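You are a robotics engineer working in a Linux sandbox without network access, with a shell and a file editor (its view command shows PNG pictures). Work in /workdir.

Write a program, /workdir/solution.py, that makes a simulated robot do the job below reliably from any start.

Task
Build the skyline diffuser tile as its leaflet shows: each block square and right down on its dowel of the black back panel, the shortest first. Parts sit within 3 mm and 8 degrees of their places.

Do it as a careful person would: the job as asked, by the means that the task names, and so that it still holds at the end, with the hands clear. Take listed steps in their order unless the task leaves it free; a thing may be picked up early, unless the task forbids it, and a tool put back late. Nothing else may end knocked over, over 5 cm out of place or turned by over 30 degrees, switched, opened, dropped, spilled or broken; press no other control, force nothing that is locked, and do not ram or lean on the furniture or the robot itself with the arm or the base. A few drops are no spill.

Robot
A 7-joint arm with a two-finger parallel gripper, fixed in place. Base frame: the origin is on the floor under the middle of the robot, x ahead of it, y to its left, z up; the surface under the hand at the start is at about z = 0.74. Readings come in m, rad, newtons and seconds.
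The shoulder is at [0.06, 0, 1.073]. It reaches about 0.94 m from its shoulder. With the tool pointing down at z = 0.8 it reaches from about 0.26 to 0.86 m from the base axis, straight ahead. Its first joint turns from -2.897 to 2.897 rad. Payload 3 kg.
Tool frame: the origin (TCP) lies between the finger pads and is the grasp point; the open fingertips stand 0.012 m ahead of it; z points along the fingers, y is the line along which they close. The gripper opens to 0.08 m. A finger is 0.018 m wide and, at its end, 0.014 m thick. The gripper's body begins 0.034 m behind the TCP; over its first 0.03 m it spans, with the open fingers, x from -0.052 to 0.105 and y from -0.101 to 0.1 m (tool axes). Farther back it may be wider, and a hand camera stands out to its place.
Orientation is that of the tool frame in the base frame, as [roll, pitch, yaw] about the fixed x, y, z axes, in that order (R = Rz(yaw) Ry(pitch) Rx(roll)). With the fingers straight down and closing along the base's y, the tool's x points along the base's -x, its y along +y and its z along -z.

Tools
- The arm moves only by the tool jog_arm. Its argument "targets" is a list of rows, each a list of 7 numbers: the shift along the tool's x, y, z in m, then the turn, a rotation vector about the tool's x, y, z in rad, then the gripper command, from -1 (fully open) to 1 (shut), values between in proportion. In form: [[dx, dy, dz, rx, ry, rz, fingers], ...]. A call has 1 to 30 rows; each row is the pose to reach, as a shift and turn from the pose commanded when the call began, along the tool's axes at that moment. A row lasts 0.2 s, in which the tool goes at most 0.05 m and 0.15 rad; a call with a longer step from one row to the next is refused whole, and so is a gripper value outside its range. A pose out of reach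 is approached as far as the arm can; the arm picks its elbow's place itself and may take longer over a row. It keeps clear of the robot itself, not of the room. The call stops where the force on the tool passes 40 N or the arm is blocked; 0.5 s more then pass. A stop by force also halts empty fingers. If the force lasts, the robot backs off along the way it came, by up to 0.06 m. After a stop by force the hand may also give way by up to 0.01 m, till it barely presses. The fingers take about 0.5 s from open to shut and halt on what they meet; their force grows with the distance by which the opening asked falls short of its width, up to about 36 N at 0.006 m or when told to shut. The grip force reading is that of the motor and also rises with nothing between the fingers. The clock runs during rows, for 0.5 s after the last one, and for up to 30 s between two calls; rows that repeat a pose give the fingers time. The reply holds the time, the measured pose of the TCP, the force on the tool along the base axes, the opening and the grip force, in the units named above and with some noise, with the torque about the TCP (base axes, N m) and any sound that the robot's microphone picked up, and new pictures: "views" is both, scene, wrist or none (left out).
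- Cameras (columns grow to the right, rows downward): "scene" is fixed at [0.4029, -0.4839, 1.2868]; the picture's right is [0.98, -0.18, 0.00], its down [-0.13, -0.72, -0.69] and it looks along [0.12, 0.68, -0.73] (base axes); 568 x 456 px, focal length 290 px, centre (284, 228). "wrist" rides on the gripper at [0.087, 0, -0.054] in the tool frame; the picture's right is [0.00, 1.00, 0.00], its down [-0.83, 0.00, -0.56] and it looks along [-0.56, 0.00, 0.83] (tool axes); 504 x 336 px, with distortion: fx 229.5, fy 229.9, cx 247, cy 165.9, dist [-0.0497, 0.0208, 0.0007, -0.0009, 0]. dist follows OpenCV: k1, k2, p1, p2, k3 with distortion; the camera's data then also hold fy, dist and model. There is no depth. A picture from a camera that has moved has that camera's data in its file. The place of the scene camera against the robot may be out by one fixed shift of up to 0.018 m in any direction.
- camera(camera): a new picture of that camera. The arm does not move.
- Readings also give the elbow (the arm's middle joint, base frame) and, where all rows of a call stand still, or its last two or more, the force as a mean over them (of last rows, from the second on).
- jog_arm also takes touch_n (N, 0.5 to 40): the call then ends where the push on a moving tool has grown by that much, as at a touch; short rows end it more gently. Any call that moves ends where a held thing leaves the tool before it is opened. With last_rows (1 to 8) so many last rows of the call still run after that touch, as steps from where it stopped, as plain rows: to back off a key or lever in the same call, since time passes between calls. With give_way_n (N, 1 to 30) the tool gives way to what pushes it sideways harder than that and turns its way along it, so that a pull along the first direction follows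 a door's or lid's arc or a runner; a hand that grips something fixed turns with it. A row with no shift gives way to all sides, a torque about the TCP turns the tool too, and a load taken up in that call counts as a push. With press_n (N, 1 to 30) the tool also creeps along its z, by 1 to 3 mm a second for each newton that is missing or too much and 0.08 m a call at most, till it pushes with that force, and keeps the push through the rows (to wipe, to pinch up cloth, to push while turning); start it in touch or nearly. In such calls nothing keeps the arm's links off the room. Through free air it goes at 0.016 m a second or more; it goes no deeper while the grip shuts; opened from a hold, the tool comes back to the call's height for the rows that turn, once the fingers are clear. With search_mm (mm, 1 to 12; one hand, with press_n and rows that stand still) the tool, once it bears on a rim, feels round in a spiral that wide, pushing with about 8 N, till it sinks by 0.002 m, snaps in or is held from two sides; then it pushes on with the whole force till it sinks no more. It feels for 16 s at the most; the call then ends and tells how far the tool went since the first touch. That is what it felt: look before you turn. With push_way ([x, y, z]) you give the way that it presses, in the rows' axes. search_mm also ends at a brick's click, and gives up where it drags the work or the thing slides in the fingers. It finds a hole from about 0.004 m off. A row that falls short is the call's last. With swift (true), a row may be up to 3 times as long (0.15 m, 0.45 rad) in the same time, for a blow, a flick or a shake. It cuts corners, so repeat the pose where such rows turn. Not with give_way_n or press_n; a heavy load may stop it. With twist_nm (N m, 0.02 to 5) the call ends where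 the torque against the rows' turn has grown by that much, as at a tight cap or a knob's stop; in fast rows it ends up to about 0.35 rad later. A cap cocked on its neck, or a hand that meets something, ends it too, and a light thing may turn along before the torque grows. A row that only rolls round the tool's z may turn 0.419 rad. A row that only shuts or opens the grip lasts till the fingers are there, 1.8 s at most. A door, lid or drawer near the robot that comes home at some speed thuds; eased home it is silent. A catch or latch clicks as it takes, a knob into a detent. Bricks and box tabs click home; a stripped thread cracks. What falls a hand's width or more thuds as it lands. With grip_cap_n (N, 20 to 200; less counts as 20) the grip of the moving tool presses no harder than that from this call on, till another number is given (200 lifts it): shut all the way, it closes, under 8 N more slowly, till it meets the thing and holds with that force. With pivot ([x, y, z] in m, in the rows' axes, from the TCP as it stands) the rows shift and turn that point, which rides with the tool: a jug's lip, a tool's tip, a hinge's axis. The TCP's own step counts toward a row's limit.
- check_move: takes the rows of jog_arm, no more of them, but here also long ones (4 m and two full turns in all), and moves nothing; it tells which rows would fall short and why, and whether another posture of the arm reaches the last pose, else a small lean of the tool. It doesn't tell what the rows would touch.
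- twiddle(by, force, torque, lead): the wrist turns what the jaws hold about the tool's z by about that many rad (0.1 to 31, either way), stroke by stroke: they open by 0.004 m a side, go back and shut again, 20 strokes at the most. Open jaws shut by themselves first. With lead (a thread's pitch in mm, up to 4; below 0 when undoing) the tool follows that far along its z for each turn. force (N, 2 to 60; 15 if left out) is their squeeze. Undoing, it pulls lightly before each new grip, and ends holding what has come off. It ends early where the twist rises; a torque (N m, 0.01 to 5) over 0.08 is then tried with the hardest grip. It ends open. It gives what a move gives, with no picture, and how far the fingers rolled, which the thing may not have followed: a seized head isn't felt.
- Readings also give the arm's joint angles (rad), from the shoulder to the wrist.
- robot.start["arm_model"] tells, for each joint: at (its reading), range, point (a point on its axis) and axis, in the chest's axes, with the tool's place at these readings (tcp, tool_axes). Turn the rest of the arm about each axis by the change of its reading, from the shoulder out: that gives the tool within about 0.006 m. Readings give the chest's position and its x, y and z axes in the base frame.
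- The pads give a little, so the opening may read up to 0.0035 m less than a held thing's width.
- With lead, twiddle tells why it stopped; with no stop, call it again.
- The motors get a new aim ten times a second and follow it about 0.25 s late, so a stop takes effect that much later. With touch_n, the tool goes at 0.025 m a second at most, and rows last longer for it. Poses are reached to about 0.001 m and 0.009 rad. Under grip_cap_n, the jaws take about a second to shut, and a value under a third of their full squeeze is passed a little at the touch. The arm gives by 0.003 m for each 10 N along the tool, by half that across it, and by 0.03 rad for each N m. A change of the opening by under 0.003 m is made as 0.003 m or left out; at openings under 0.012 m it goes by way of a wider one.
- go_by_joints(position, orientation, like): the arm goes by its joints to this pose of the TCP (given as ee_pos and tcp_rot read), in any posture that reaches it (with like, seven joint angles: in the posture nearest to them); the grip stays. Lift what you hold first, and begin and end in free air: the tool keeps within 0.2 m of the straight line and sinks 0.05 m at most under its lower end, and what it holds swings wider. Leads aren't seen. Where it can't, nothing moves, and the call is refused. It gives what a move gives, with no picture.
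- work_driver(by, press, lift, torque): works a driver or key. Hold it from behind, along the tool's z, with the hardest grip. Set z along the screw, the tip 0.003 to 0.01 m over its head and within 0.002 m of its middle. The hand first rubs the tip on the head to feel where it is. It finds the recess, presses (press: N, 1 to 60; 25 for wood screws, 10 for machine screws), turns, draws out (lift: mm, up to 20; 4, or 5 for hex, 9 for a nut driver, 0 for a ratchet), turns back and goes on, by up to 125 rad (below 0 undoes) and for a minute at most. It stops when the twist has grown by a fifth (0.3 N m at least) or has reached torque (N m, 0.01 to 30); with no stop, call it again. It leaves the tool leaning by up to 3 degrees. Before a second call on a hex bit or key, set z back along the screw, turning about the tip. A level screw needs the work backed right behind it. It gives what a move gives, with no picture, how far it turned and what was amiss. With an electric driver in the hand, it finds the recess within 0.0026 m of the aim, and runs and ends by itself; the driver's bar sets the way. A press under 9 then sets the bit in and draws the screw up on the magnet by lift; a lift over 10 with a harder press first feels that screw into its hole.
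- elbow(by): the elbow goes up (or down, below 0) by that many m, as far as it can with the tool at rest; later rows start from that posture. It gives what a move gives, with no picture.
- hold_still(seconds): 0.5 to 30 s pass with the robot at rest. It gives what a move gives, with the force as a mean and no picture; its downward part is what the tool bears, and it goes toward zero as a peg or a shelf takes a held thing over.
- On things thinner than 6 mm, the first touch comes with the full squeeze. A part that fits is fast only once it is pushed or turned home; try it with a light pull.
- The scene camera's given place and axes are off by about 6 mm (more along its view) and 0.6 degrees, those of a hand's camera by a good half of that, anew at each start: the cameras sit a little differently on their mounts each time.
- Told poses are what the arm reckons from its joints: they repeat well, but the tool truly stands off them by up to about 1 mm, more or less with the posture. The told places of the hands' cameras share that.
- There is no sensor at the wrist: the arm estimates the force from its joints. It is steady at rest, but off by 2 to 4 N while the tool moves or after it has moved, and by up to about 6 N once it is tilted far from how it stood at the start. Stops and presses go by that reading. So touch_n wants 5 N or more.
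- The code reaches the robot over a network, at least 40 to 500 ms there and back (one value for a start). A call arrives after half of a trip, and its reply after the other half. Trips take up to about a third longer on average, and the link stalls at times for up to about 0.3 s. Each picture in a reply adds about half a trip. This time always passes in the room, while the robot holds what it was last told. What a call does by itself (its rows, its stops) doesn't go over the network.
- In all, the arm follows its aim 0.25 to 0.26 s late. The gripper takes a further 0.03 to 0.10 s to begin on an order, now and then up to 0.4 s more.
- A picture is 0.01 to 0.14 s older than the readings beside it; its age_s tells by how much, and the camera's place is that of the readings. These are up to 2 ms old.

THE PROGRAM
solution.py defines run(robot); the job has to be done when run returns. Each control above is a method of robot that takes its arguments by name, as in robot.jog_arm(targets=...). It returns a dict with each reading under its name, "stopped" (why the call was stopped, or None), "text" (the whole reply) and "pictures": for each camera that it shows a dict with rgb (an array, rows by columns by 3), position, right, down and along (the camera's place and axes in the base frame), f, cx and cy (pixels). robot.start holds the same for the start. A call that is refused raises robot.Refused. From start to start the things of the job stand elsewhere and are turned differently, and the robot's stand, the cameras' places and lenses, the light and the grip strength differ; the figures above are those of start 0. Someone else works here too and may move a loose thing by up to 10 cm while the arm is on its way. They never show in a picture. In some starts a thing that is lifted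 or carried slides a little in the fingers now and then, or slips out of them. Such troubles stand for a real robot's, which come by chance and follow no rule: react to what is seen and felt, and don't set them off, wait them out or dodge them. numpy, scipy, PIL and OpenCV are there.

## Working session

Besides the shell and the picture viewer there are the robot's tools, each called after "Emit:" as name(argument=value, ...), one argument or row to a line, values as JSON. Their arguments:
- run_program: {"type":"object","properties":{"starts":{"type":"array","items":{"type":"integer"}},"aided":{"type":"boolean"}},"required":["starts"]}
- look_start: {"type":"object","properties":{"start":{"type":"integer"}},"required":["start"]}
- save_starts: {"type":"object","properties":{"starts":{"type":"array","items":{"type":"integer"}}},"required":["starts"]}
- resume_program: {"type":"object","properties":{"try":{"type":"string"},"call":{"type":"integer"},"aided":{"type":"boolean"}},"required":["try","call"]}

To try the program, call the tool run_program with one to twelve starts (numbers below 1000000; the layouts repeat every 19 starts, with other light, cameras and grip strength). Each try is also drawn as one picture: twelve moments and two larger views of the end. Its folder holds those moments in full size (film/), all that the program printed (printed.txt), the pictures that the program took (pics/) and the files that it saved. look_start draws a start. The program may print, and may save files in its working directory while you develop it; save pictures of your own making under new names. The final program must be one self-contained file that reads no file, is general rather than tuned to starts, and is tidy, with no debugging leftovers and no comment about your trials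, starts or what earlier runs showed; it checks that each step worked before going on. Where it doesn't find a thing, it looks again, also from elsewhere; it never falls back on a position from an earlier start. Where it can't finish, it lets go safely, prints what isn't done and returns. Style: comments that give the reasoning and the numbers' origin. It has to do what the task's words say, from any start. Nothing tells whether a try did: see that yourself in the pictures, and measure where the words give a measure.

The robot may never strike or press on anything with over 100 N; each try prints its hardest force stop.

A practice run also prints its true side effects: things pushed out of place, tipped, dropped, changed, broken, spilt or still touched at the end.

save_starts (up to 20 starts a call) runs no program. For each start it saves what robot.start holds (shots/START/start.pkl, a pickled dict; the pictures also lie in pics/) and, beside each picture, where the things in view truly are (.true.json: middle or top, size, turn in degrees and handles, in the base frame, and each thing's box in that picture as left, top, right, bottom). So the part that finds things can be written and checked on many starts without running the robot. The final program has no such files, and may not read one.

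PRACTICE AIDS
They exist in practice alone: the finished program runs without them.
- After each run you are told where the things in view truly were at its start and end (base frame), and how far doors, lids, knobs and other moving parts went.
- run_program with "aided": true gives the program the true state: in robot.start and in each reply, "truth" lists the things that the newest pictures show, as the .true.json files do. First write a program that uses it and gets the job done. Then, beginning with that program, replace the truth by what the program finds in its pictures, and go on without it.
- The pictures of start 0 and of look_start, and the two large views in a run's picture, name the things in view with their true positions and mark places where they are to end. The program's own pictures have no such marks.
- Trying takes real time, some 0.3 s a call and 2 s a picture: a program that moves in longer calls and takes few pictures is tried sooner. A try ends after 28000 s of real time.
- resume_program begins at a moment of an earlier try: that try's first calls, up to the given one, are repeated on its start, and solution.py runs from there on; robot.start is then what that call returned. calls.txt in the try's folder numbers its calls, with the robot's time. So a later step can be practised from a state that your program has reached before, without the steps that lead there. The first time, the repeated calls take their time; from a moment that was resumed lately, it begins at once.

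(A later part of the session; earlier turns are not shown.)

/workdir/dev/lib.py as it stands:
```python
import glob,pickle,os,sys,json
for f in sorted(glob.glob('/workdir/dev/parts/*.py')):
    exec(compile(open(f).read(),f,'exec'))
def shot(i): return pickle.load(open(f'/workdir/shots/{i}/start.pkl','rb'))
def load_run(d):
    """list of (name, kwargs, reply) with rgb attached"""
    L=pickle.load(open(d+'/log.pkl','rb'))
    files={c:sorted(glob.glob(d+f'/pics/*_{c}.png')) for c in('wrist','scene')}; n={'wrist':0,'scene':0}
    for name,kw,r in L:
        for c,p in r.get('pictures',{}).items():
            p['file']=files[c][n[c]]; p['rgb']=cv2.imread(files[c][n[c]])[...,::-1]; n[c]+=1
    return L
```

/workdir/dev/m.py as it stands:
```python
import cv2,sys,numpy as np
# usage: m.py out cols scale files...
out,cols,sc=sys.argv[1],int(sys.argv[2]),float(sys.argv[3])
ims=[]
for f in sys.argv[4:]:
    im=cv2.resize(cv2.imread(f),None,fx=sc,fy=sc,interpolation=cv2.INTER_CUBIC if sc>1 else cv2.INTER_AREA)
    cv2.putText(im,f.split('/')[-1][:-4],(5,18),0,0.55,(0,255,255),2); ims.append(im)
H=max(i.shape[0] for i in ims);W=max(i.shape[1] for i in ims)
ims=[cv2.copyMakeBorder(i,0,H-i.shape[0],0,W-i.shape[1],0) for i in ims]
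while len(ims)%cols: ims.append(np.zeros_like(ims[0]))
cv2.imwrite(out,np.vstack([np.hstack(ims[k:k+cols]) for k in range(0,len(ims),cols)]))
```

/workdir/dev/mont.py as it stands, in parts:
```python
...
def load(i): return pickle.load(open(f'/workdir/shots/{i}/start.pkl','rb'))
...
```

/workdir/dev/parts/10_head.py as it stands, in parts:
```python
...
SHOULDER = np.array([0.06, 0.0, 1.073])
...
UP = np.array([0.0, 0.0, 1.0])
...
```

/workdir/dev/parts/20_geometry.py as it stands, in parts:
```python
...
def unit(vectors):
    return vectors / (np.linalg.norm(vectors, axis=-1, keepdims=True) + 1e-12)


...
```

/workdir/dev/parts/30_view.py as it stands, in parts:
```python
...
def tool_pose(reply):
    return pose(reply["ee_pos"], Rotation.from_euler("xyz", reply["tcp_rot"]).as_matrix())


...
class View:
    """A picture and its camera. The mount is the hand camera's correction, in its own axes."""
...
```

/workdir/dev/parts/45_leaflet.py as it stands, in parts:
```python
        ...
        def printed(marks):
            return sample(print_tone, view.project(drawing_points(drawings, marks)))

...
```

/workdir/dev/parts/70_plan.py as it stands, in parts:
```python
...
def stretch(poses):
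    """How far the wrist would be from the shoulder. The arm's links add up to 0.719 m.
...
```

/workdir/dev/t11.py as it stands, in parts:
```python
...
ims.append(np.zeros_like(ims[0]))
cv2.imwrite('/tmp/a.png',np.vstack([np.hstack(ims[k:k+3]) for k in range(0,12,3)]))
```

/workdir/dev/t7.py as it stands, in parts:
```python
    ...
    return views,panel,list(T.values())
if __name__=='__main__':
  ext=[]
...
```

```bash
cd /workdir/dev; cat > t13.py <<'E'
from lib import *
np.set_printoptions(suppress=True,linewidth=200)
S=[]
def swing(r):
    at=tool_pose(r); along=at[:3,2]; fl=at[:3,3]-0.207*along-SHOULDER
    e=np.array(r['elbow'])-SHOULDER; d=unit(fl); up=unit(UP-d*d[2]); side=np.cross(d,up)
    return np.arctan2(e@side,e@up)
for s in (20,22,31,37,26):
    L=pickle.load(open(f'/workdir/runs/009_start{s}/log.pkl','rb')); out=[]
    for i,(name,kw,r) in enumerate(L):
        if name=='jog_arm':
            S.append((stretch(tool_pose(r)),r['joint angles'][3]))
            out.append((r['joint angles'][2],swing(r)))
    out=np.array(out); k=max(1,len(out)//24)
    print(s,'j3',out[::k,0].round(1)); print(s,'sw',out[::k,1].round(1))
S=np.array(S)
for a in (0.7,1,1.5,2,2.5,2.8,2.9,3.0,3.03): 
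    m=abs(S[:,1]-a)<0.02
    if m.any(): print(a,m.sum(),S[m,0].min().round(3),S[m,0].max().round(3))
E
python3 t13.py
```

```text
20 j3 [ 0.  -0.7 -0.2 -0.4 -0.6 -0.8 -0.5 -0.7 -0.6 -0.7 -1.  -0.6 -0.4 -0.5 -0.5 -0.4 -0.4 -1.3 -0.8 -0.6 -0.7 -0.7 -1.  -0.9 -0.9 -0.9]
20 sw [-0.   0.1 -0.1 -0.2 -0.5 -0.6 -0.3 -0.4 -0.3 -0.4 -0.1 -0.2 -0.3 -0.1 -0.2 -0.1 -0.1 -0.3 -0.4 -0.3 -0.4 -0.2 -0.3 -0.6 -0.2  0.3]
22 j3 [-0.1 -0.2 -0.1 -0.2 -0.1 -0.1 -0.6 -0.3 -0.5 -0.5 -0.7 -0.8 -0.5 -0.5 -0.5 -0.8 -0.5 -0.5 -1.5 -0.7 -1.9 -1.9 -1.8 -2.2 -2.2]
22 sw [ 0.  -0.  -0.  -0.   0.  -0.1 -0.3 -0.1 -0.3 -0.3 -0.3 -0.4 -0.2 -0.1 -0.1  0.2  0.2 -0.1  0.6  0.3  0.6  0.6  0.5  0.6  0.6]
31 j3 [ 0.  -0.3 -0.2 -0.2 -0.3 -0.3 -0.4 -0.4 -0.4 -0.6 -0.6 -1.2 -1.1 -0.9 -1.4 -0.2 -1.2 -1.1 -0.4 -1.1 -0.7 -1.2 -1.3 -0.8 -1.2 -0.7]
31 sw [-0.  -0.  -0.1 -0.1 -0.1 -0.1 -0.1 -0.2 -0.3 -0.2  0.3  0.6  0.7  0.8  0.9  0.1  0.6  0.7  0.1  0.6  0.4  0.6  0.8  0.2  0.6  0.4]
37 j3 [-0.8 -0.4  1.1  2.3  2.   1.9  2.4  2.4  0.5  1.   0.6  1.   1.1  0.9  1.   1.3  1.6  2.1  1.7  1.6  1.   2.4  1.8  1.   0.8]
37 sw [ 0.4 -0.2 -0.5 -0.5 -0.7 -0.9 -0.6  0.3  0.4 -0.3  0.3  0.7  0.9  0.6  0.8  0.7  0.7  0.2  0.8  0.6  0.4  0.1  0.5 -0.1  0.2]
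26 j3 [ 0.   0.3  0.1 -0.1  0.1  0.5  0.5  0.2  0.1  0.2  0.2  0.2  0.2  0.2  0.2  0.2  0.2  0.1  0.1  0.1 -0.1 -0.2 -0.1 -0.1  0.2  0.1  0.4  0.4  0.7  0.7]
26 sw [ 0.   0.1  0.1 -0.1  0.1  0.3  0.3  0.1  0.1  0.2  0.2  0.2  0.2  0.2  0.2  0.2  0.   0.   0.   0.   0.   0.1  0.   0.   0.1  0.1  0.3  0.4  0.7  0.7]
1 1 0.695 0.695
2 39 0.49 0.523
2.5 95 0.343 0.388
2.8 38 0.27 0.291
2.9 10 0.215 0.252
3.0 25 0.194 0.222
3.03 66 0.171 0.216
```

```bash
cd /workdir/dev; cat > ../solution.py <<'E'
import numpy as np
def run(robot):
    r=robot.start; print(r['joint angles'], r['elbow'], r['ee_pos'], r['tcp_rot'])
    for k in range(3):
        try:
            r=robot.elbow(by=0.3); print(r['text'][:600].replace('\n',' | '))
        except robot.Refused as e: print('refused',e)
E
python3 - <<'E'
import pickle,numpy as np
L=pickle.load(open('/workdir/runs/009_start22/log.pkl','rb'))
print(open('/workdir/runs/009_start22/calls.txt').read().split('\n')[:3])
for i,(n,kw,r) in enumerate(L):
    if n=='jog_arm' and r['ee_pos'][2]>0.88 and 150<i<330 and abs(r['joint angles'][2])>0.75 and r['width']>0.045: print(i,r['time'],np.round(r['joint angles'],1), end=' ; ')
E
cat > t14.py <<'E'
from lib import *
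def pics(d):
    L=load_run(d); last=None; out=[]
    for i,(n,kw,r) in enumerate(L):
        if n in('jog_arm','elbow'): last=r
        if n=='camera': out.append((i,last,r))
    return out
if __name__=='__main__':
  ims=[]
  for s,xy in ((21,(0.298,0.552)),(23,(0.537,-0.14)),(22,(0.354,0.218)),(37,(0.313,0.028)),(37,(0.681,-0.241)),(37,(0.432,0.19))):
    P=[p for p in pics(f'/workdir/runs/009_start{s}') if np.hypot(*(np.array(p[1]['ee_pos'][:2])-xy))<0.02][:2]
    for i,l,r in P:
        v=View({**l,**r}); im=v.rgb[...,::-1].astype(np.uint8).copy()
        sm=cv2.GaussianBlur(v.rgb,(0,0),.9); k=np.unravel_index(np.argmin(abs(v.tone).sum(-1)),sm.shape[:2])
        cv2.putText(im,f'{s} {i} {sm[k].round()}',(5,18),0,0.55,(0,255,255),2); ims.append(im)
  cv2.imwrite('/tmp/a.png',np.vstack([np.hstack(ims[k:k+3]) for k in range(0,12,3)]))
E
python3 t14.py
```

```text
['1 1.9 s jog_arm', '2 2.2 s check_move', '3 4.9 s jog_arm']
152 274.1 [ 0.9 -0.1 -0.9  2.7 -0.2  0.5  0.5] ; 154 276.1 [ 0.9 -0.1 -0.9  2.7 -0.1  0.5  0.5] ; 173 313.1 [ 0.6  0.5 -0.8  2.   0.5  0.8 -0.4] ; 175 315.0 [ 0.6  0.5 -0.8  2.   0.5  0.8 -0.4] ; 178 322.3 [ 0.6  0.5 -0.8  2.   0.5  0.8 -0.4] ; 183 331.6 [ 1.  -0.4 -0.9  2.1 -0.3  1.6  0.1] ; 186 337.8 [ 0.9  0.6 -0.9  1.9  0.6  0.9  1.2] ; 187 339.4 [ 0.9  0.6 -0.9  1.9  0.6  0.9  1.2] ; 250 452.8 [ 1.6 -0.1 -1.   2.6 -0.2  0.6 -2.9] ; 251 453.8 [ 1.6 -0.1 -1.   2.6 -0.2  0.6 -2.9] ; 255 456.8 [ 1.6 -0.1 -1.   2.6 -0.2  0.6 -2.9] ; 265 477.4 [ 0.8 -0.3 -0.8  2.1 -0.2  1.6  0.1] ; 275 495.3 [ 1.3 -0.4 -0.9  2.8 -0.5  0.6 -1.3] ; 276 496.3 [ 1.3 -0.4 -0.9  2.8 -0.5  0.6 -1.3] ; 279 501.9 [ 2.  -0.3 -1.4  2.6 -0.5  0.6 -2.7] ; 280 502.9 [ 2.  -0.3 -1.4  2.6 -0.5  0.6 -2.7] ; 284 505.8 [ 2.  -0.3 -1.4  2.6 -0.5  0.6 -2.7] ; 285 510.6 [ 1.4 -0.2 -0.9  2.8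 -0.3  0.6 -0.8] ; 292 524.5 [ 1.3 -0.2 -0.8  2.8 -0.3  0.5 -0.1] ; 294 529.2 [ 1.2 -0.  -0.8  1.9  0.1  1.6  0.5] ; 297 533.6 [ 1.  -0.4 -1.   2.1 -0.3  1.6  0.2] ; 307 551.3 [ 1.5 -0.5 -1.1  2.8 -0.7  0.7 -1.2] ; 308 552.3 [ 1.5 -0.5 -1.1  2.8 -0.7  0.7 -1.2] ; 311 557.9 [ 2.1 -0.6 -1.5  2.6 -0.8  0.8 -2.4] ; 312 558.9 [ 2.1 -0.6 -1.5  2.6 -0.8  0.8 -2.4] ; 316 561.8 [ 2.1 -0.6 -1.5  2.6 -0.8  0.8 -2.4] ; 317 566.6 [ 1.6 -0.3 -1.1  2.8 -0.5  0.6 -0.7] ; 318 570.0 [ 1.4 -0.3 -0.9  2.8 -0.4  0.6  0. ] ; 320 571.9 [ 1.5 -0.3 -0.9  2.8 -0.4  0.5 -0. ] ; 324 580.6 [ 1.5 -0.3 -1.   2.8 -0.4  0.5 -0. ] ; 326 585.4 [ 1.4 -0.1 -1.   1.9  0.1  1.6  0.5] ; 329 589.8 [ 1.2 -0.5 -1.1  2.1 -0.4  1.7  0.3] ; 
```

View /tmp/a.png

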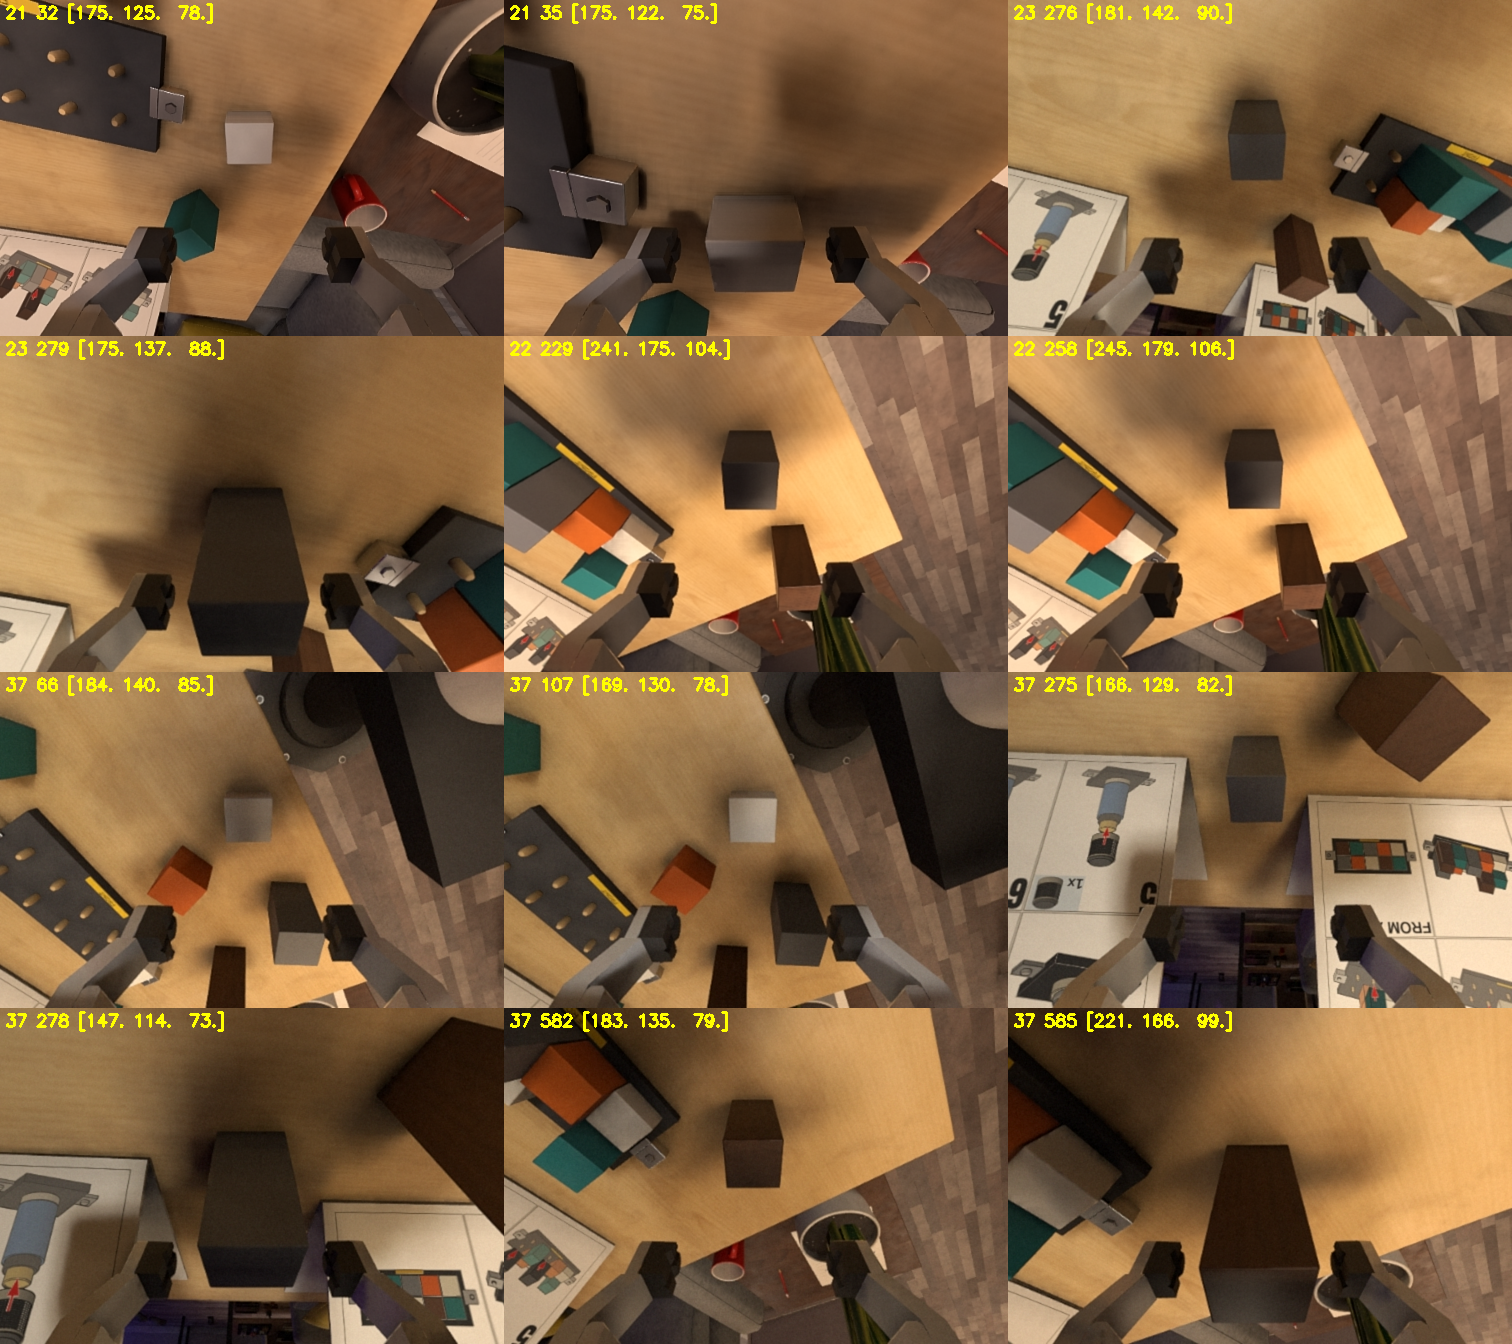

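```bash
cd /workdir; cat > dev/stats.py <<'E'
import sys,re,glob,numpy as np
np.set_printoptions(suppress=True,linewidth=200,precision=2)
def nums(l): return [float(x) for x in re.findall(r'-?\d+\.?\d*',l)]
rows=[]
for d in sorted(sum([glob.glob(a) for a in sys.argv[1:]],[])):
    cur=None
    for l in open(d+'/printed.txt'):
        if l.startswith('move'): cur=dict(d=d[-12:],c=l.split()[1],lean=nums(l)[1],rest=[],press=[],held=[])
        elif cur is None: continue
        elif l.startswith('  held'): cur['held'].append(nums(l))
        elif l.startswith('   rest'): cur['rest'].append(nums(l))
        elif l.startswith('   pressed'): cur['press'].append(nums(l))
        elif l.startswith('  seated'): cur['seat']=nums(l)[2:]; rows.append(cur); cur=None
print(len(rows),'insertions')
for r in rows:
    h=r['held'][0]; odd=len(r['rest'])>1 or r['press'] or abs(r['rest'][-1][2])>1.5 or abs(r['seat'][2])>1.5 or r['seat'][-1]<0.75 or h[-1]<0.75 or max(map(abs,h[:3]))>2.5 or abs(h[4])>40
    if odd: print(r['d'],r['c'],r['lean'],'held',h[:3],h[4],h[-1],'rest',[x[:3] for x in r['rest']],r['press'],'seat',r['seat'])
for c in ('white','orange','teal','grey','brown'):
    R=[r for r in rows if r['c']==c]
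    H=np.array([r['held'][0] for r in R]); E=np.array([r['rest'][-1][:3] if not r['press'] else r['rest'][-1][:2]+r['press'][-1][1:2] for r in R]); S=np.array([r['seat'] for r in R])
    print(c,len(R),'held',H.mean(0)[[0,1,2,4]],H.std(0)[[0,1,2,4]],'minshare',H[:,-1].min(),'rest',E.mean(0),E.std(0),'seat',S.mean(0)[[2,3]],S.std(0)[[2,3]],S[:,-1].min())
E
python3 dev/stats.py 'runs/009_*'
```

```text
42 insertions
/009_start22 orange 10.0 held [0.3, -1.1, -1.5] 3.9 0.94 rest [[-0.3, 0.7, 1.9]] [] seat [-1.2, -0.9, 3.9, 3.4, 0.41, 0.72]
/009_start22 orange 0.0 held [-0.1, -0.7, -0.0] 15.4 1.0 rest [[0.4, 0.5, 1.8]] [] seat [0.5, 0.5, 0.5, 14.5, 0.62, 1.0]
/009_start31 white 0.0 held [-1.1, 0.3, 0.8] -22.3 0.93 rest [[-0.6, 1.0, 0.2]] [] seat [0.3, -0.4, 1.7, -1.2, 0.59, 0.97]
/009_start31 teal 0.0 held [-0.8, -0.0, -1.1] 12.7 0.97 rest [[0.4, 1.1, 1.7]] [] seat [-0.0, 0.8, 0.3, -1.3, 0.71, 0.97]
/009_start37 white 0.0 held [-1.0, -0.5, -1.1] 11.4 0.97 rest [[1.1, -0.1, 1.9]] [] seat [0.1, -0.4, 1.6, -8.0, 0.72, 1.0]
/009_start37 grey 0.0 held [-0.6, 0.2, -0.9] -13.0 0.93 rest [[-0.3, 0.0, 2.2]] [] seat [-0.5, 0.5, 0.6, 2.3, 0.37, 1.0]
/009_start37 grey 10.0 held [1.6, 0.1, -2.2] 24.1 0.79 rest [[1.1, 0.5, 17.1], [0.2, -0.2, 2.1]] [] seat [-0.2, -0.4, 1.2, 0.5, 0.48, 0.95]
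white 11 held [-0.68 -0.05 -0.71 -8.12] [ 0.54  0.53  0.69 14.55] minshare 0.9 rest [0.23 0.7  0.66] [0.44 0.77 0.72] seat [ 0.43 -2.14] [0.85 4.23] 0.89
orange 10 held [-0.34 -0.2  -1.33 -1.83] [ 0.68  0.64  0.78 11.25] minshare 0.94 rest [0.03 0.26 0.85] [0.44 0.92 0.77] seat [0.66 2.71] [1.21 6.44] 0.72
teal 9 held [ 0.18 -0.16 -1.2   1.84] [0.69 0.45 0.49 9.63] minshare 0.95 rest [0.3  0.2  0.81] [0.38 0.43 0.6 ] seat [-0.13 -0.87] [0.69 4.17] 0.96
grey 7 held [ 0.23 -0.17 -1.41  0.69] [ 0.65  0.4   0.72 11.74] minshare 0.79 rest [0.31 0.09 1.31] [0.28 0.44 0.56] seat [0.33 0.93] [0.72 4.68] 0.92
brown 5 held [ 0.16 -0.3  -1.02  6.22] [0.33 0.23 0.17 4.38] minshare 0.9 rest [ 0.66 -0.26  0.82] [0.24 0.57 0.4 ] seat [0.44 6.5 ] [0.47 3.95] 0.97
```

Emit:
resume_program(
  try="runs/009_start22",
  call=312,
)

```text
start 22: the program ran to its end; ended at 563 s after 3 calls; force stops 0; side effects: none; picture: runs/010_start22/film.png
truly, at the start (base frame, m): white diffuser block middle [0.566, 0.321, 0.754], turned 24.0 degrees; white diffuser block middle [0.438, 0.16, 0.754], turned 101.0 degrees; orange diffuser block middle [0.483, -0.061, 0.762], turned 172.0 degrees; orange diffuser block middle [0.375, 0.137, 0.762], turned -85.0 degrees; teal diffuser block middle [0.65, 0.366, 0.769], turned -65.0 degrees; teal diffuser block middle [0.461, 0.022, 0.769], turned -108.0 degrees; grey diffuser block middle [0.65, -0.072, 0.777], turned -95.0 degrees; grey diffuser block middle [0.354, 0.218, 0.777], turned -36.0 degrees; brown diffuser block middle [0.556, -0.061, 0.784], turned 97.0 degrees; brown diffuser block middle [0.382, 0.338, 0.784], turned 148.0 degrees
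truly, at the end (base frame, m): white diffuser block middle [0.519, 0.216, 0.766], turned 90.0 degrees; white diffuser block middle [0.561, 0.134, 0.766], turned -180.0 degrees; orange diffuser block middle [0.561, 0.093, 0.774], turned -90.0 degrees; orange diffuser block middle [0.519, 0.175, 0.774], turned -90.0 degrees; teal diffuser block middle [0.519, 0.093, 0.781], turned -90.0 degrees; teal diffuser block middle [0.56, 0.216, 0.781], turned -90.0 degrees; grey diffuser block middle [0.52, 0.134, 0.789], turned 0.0 degrees; grey diffuser block middle [0.354, 0.218, 0.777], turned -36.0 degrees; brown diffuser block middle [0.54, -0.244, 0.784], turned 45.0 degrees; brown diffuser block middle [0.382, 0.338, 0.784], turned 148.0 degrees; diffuser leaflet middle [0.823, 0.114, 0.873], turned -95.0 degrees; snake plant middle [0.44, 0.59, 0.8], turned 180.0 degrees
[2.054, -0.555, -1.506, 2.566, -0.819, 0.806, -2.436] [0.208, -0.1052, 1.344] [0.4109, 0.2484, 0.9111] [3.14, 0.002, 0.492]
time: 560.5 | ee_pos: [0.4106, 0.2487, 0.9112] | tcp_rot: [3.14, 0.002, 0.492] | ft_force: [0.8, 0.8, -1.0] | moment: [0.04, -0.02, 0.04] | width: 0.068 | grasp_force: 0.0 | joint angles: [1.822, -0.182, -1.244, 2.615, -0.305, 0.611, -2.798] | elbow: [0.1429, -0.0109, 1.389] | out of reach, approached as far as the arm can: row 1 | chest position: [-0.0, 0.0, 1.0728] | chest axes: [[1.0, 0.0, 0.0], [0.0, 1.0, 0.0], [0.0, 0.0, 1.0]]
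time: 561.6 | ee_pos: [0.4107, 0.2486, 0.9113] | tcp_rot: [3.14, 0.002, 0.492] | ft_force: [0.8, 0.7, -0.9] | moment: [0.04, -0.02, 0.04] | width: 0.068 | grasp_force: 0.1 | joint angles: [1.824, -0.183, -1.244, 2.615, -0.307, 0.611, -2.796] | elbow: [0.144, -0.011, 1.389] | out of reach, approached as far as the arm can: row 1 | chest position: [-0.0, -0.0001, 1.0728] | chest axes: [[1.0, 0.0, 0.0], [0.0, 1.0, 0.0], [0.0, 0.0, 1.0]]
time: 562.8 | ee_pos: [0.4107, 0.2486, 0.9113] | tcp_rot: [3.14, 0.002, 0.492] | ft_force: [0.8, 0.6, -0.9] | moment: [0.07, -0.02, 0.04] | width: 0.068 | grasp_force: 0.0 | joint angles: [1.824, -0.183, -1.244, 2.615, -0.307, 0.611, -2.796] | elbow: [0.144, -0.011, 1.389] | out of reach, approached as far as the arm can: row 1 | chest position: [-0.0, -0.0001, 1.0728] | chest axes: [[1.0, 0.0, 0.0], [0.0, 1.0, 0.0], [0.0, 0.0, 1.0]]
```

```bash
cd /workdir/dev; cat > t13.py <<'E'
from lib import *
np.set_printoptions(suppress=True,linewidth=200)
L=load_run('/workdir/runs/009_start26')
k=[i for i,(n,kw,r) in enumerate(L) if r.get('stopped') and 'left the tool' in r['stopped']][0]
for i in range(k-5,k+4):
    n,kw,r=L[i]; print(i,n,len(kw.get('targets',[])),r['text'][:330].replace('\n',' | ') if n!='camera' else r['pictures']['wrist']['file'])
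fs=[r['pictures']['wrist']['file'] for n,kw,r in L[k-5:] if n=='camera']
print(fs); os.system('python3 m.py /tmp/a.png 3 1 '+' '.join(fs[:2]+fs[-4:]))
E
python3 t13.py
```

```text
69 camera 0 /workdir/runs/009_start26/pics/085_wrist.png
70 jog_arm 3 time: 110.4 | ee_pos: [0.3523, 0.7971, 0.879] | tcp_rot: [3.14, 0.525, -2.672] | ft_force: [0.3, -1.7, -0.5] | mean force: [0.38, -1.69, -0.63] | moment: [0.21, 0.16, 0.12] | width: 0.068 | grasp_force: 0.0 | joint angles: [1.344, 1.089, -0.134, 0.983, -0.387, 0.745, 1.075] | elbow: [0.1431, 0.3069, 1.147] | joints allow a turn about the tool's z o
71 jog_arm 4 time: 115.5 | ee_pos: [0.3522, 0.7976, 0.7695] | tcp_rot: [3.14, 0.525, -2.672] | ft_force: [-0.3, -2.4, 0.1] | moment: [0.37, 0.24, 0.17] | width: 0.068 | grasp_force: 0.0 | joint angles: [1.333, 1.353, -0.15, 0.782, -0.384, 0.691, 1.115] | elbow: [0.1491, 0.314, 1.062] | joints allow a turn about the tool's z of: [1.047, -4.887] | chest position:
72 camera 0 /workdir/runs/009_start26/pics/089_wrist.png
73 jog_arm 3 time: 117.1 | ee_pos: [0.3522, 0.7977, 0.7698] | tcp_rot: [3.14, 0.525, -2.672] | ft_force: [-0.1, -2.2, 0.1] | mean force: [-0.15, -2.42, 0.06] | moment: [0.36, 0.26, 0.17] | width: 0.0394 | grasp_force: 29.0 | joint angles: [1.333, 1.351, -0.15, 0.782, -0.384, 0.689, 1.115] | elbow: [0.1491, 0.314, 1.062] | joints allow a turn about the tool's z 
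74 jog_arm 20 time: 120.8 | ee_pos: [0.4364, 0.5563, 0.8782] | tcp_rot: [3.141, 0.531, -2.355] | ft_force: [1.4, -1.2, -1.2] | moment: [0.2, 0.24, 0.01] | width: 0.0 | grasp_force: 20.8 | joint angles: [1.025, 0.527, -0.112, 2.059, -0.583, 0.042, 0.733] | elbow: [0.187, 0.1912, 1.3051] | joints allow a turn about the tool's z of: [2.618, -4.887] | chest position
75 jog_arm 3 time: 122.4 | ee_pos: [0.4361, 0.5567, 0.8784] | tcp_rot: [-3.14, 0.529, -2.355] | ft_force: [1.3, -0.7, 0.5] | mean force: [1.4, -0.67, 0.22] | moment: [0.15, 0.26, -0.03] | width: 0.052 | grasp_force: 0.0 | joint angles: [1.025, 0.527, -0.112, 2.058, -0.583, 0.044, 0.733] | elbow: [0.187, 0.1912, 1.3051] | joints allow a turn about the tool's z o
76 jog_arm 3 time: 123.6 | ee_pos: [0.4361, 0.5556, 0.8899] | tcp_rot: [-3.14, 0.531, -2.355] | ft_force: [1.0, -0.5, -1.1] | mean force: [0.89, -0.7, -0.88] | moment: [0.22, 0.2, 0.0] | width: 0.052 | grasp_force: 0.0 | joint angles: [1.007, 0.499, -0.091, 2.068, -0.574, 0.063, 0.716] | elbow: [0.186, 0.1848, 1.311] | joints allow a turn about the tool's z of:
77 check_move 1 every row is in reach
['/workdir/runs/009_start26/pics/085_wrist.png', '/workdir/runs/009_start26/pics/089_wrist.png', '/workdir/runs/009_start26/pics/097_wrist.png', '/workdir/runs/009_start26/pics/101_wrist.png', '/workdir/runs/009_start26/pics/105_wrist.png', '/workdir/runs/009_start26/pics/110_wrist.png', '/workdir/runs/009_start26/pics/114_wrist.png', '/workdir/runs/009_start26/pics/119_wrist.png']
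```

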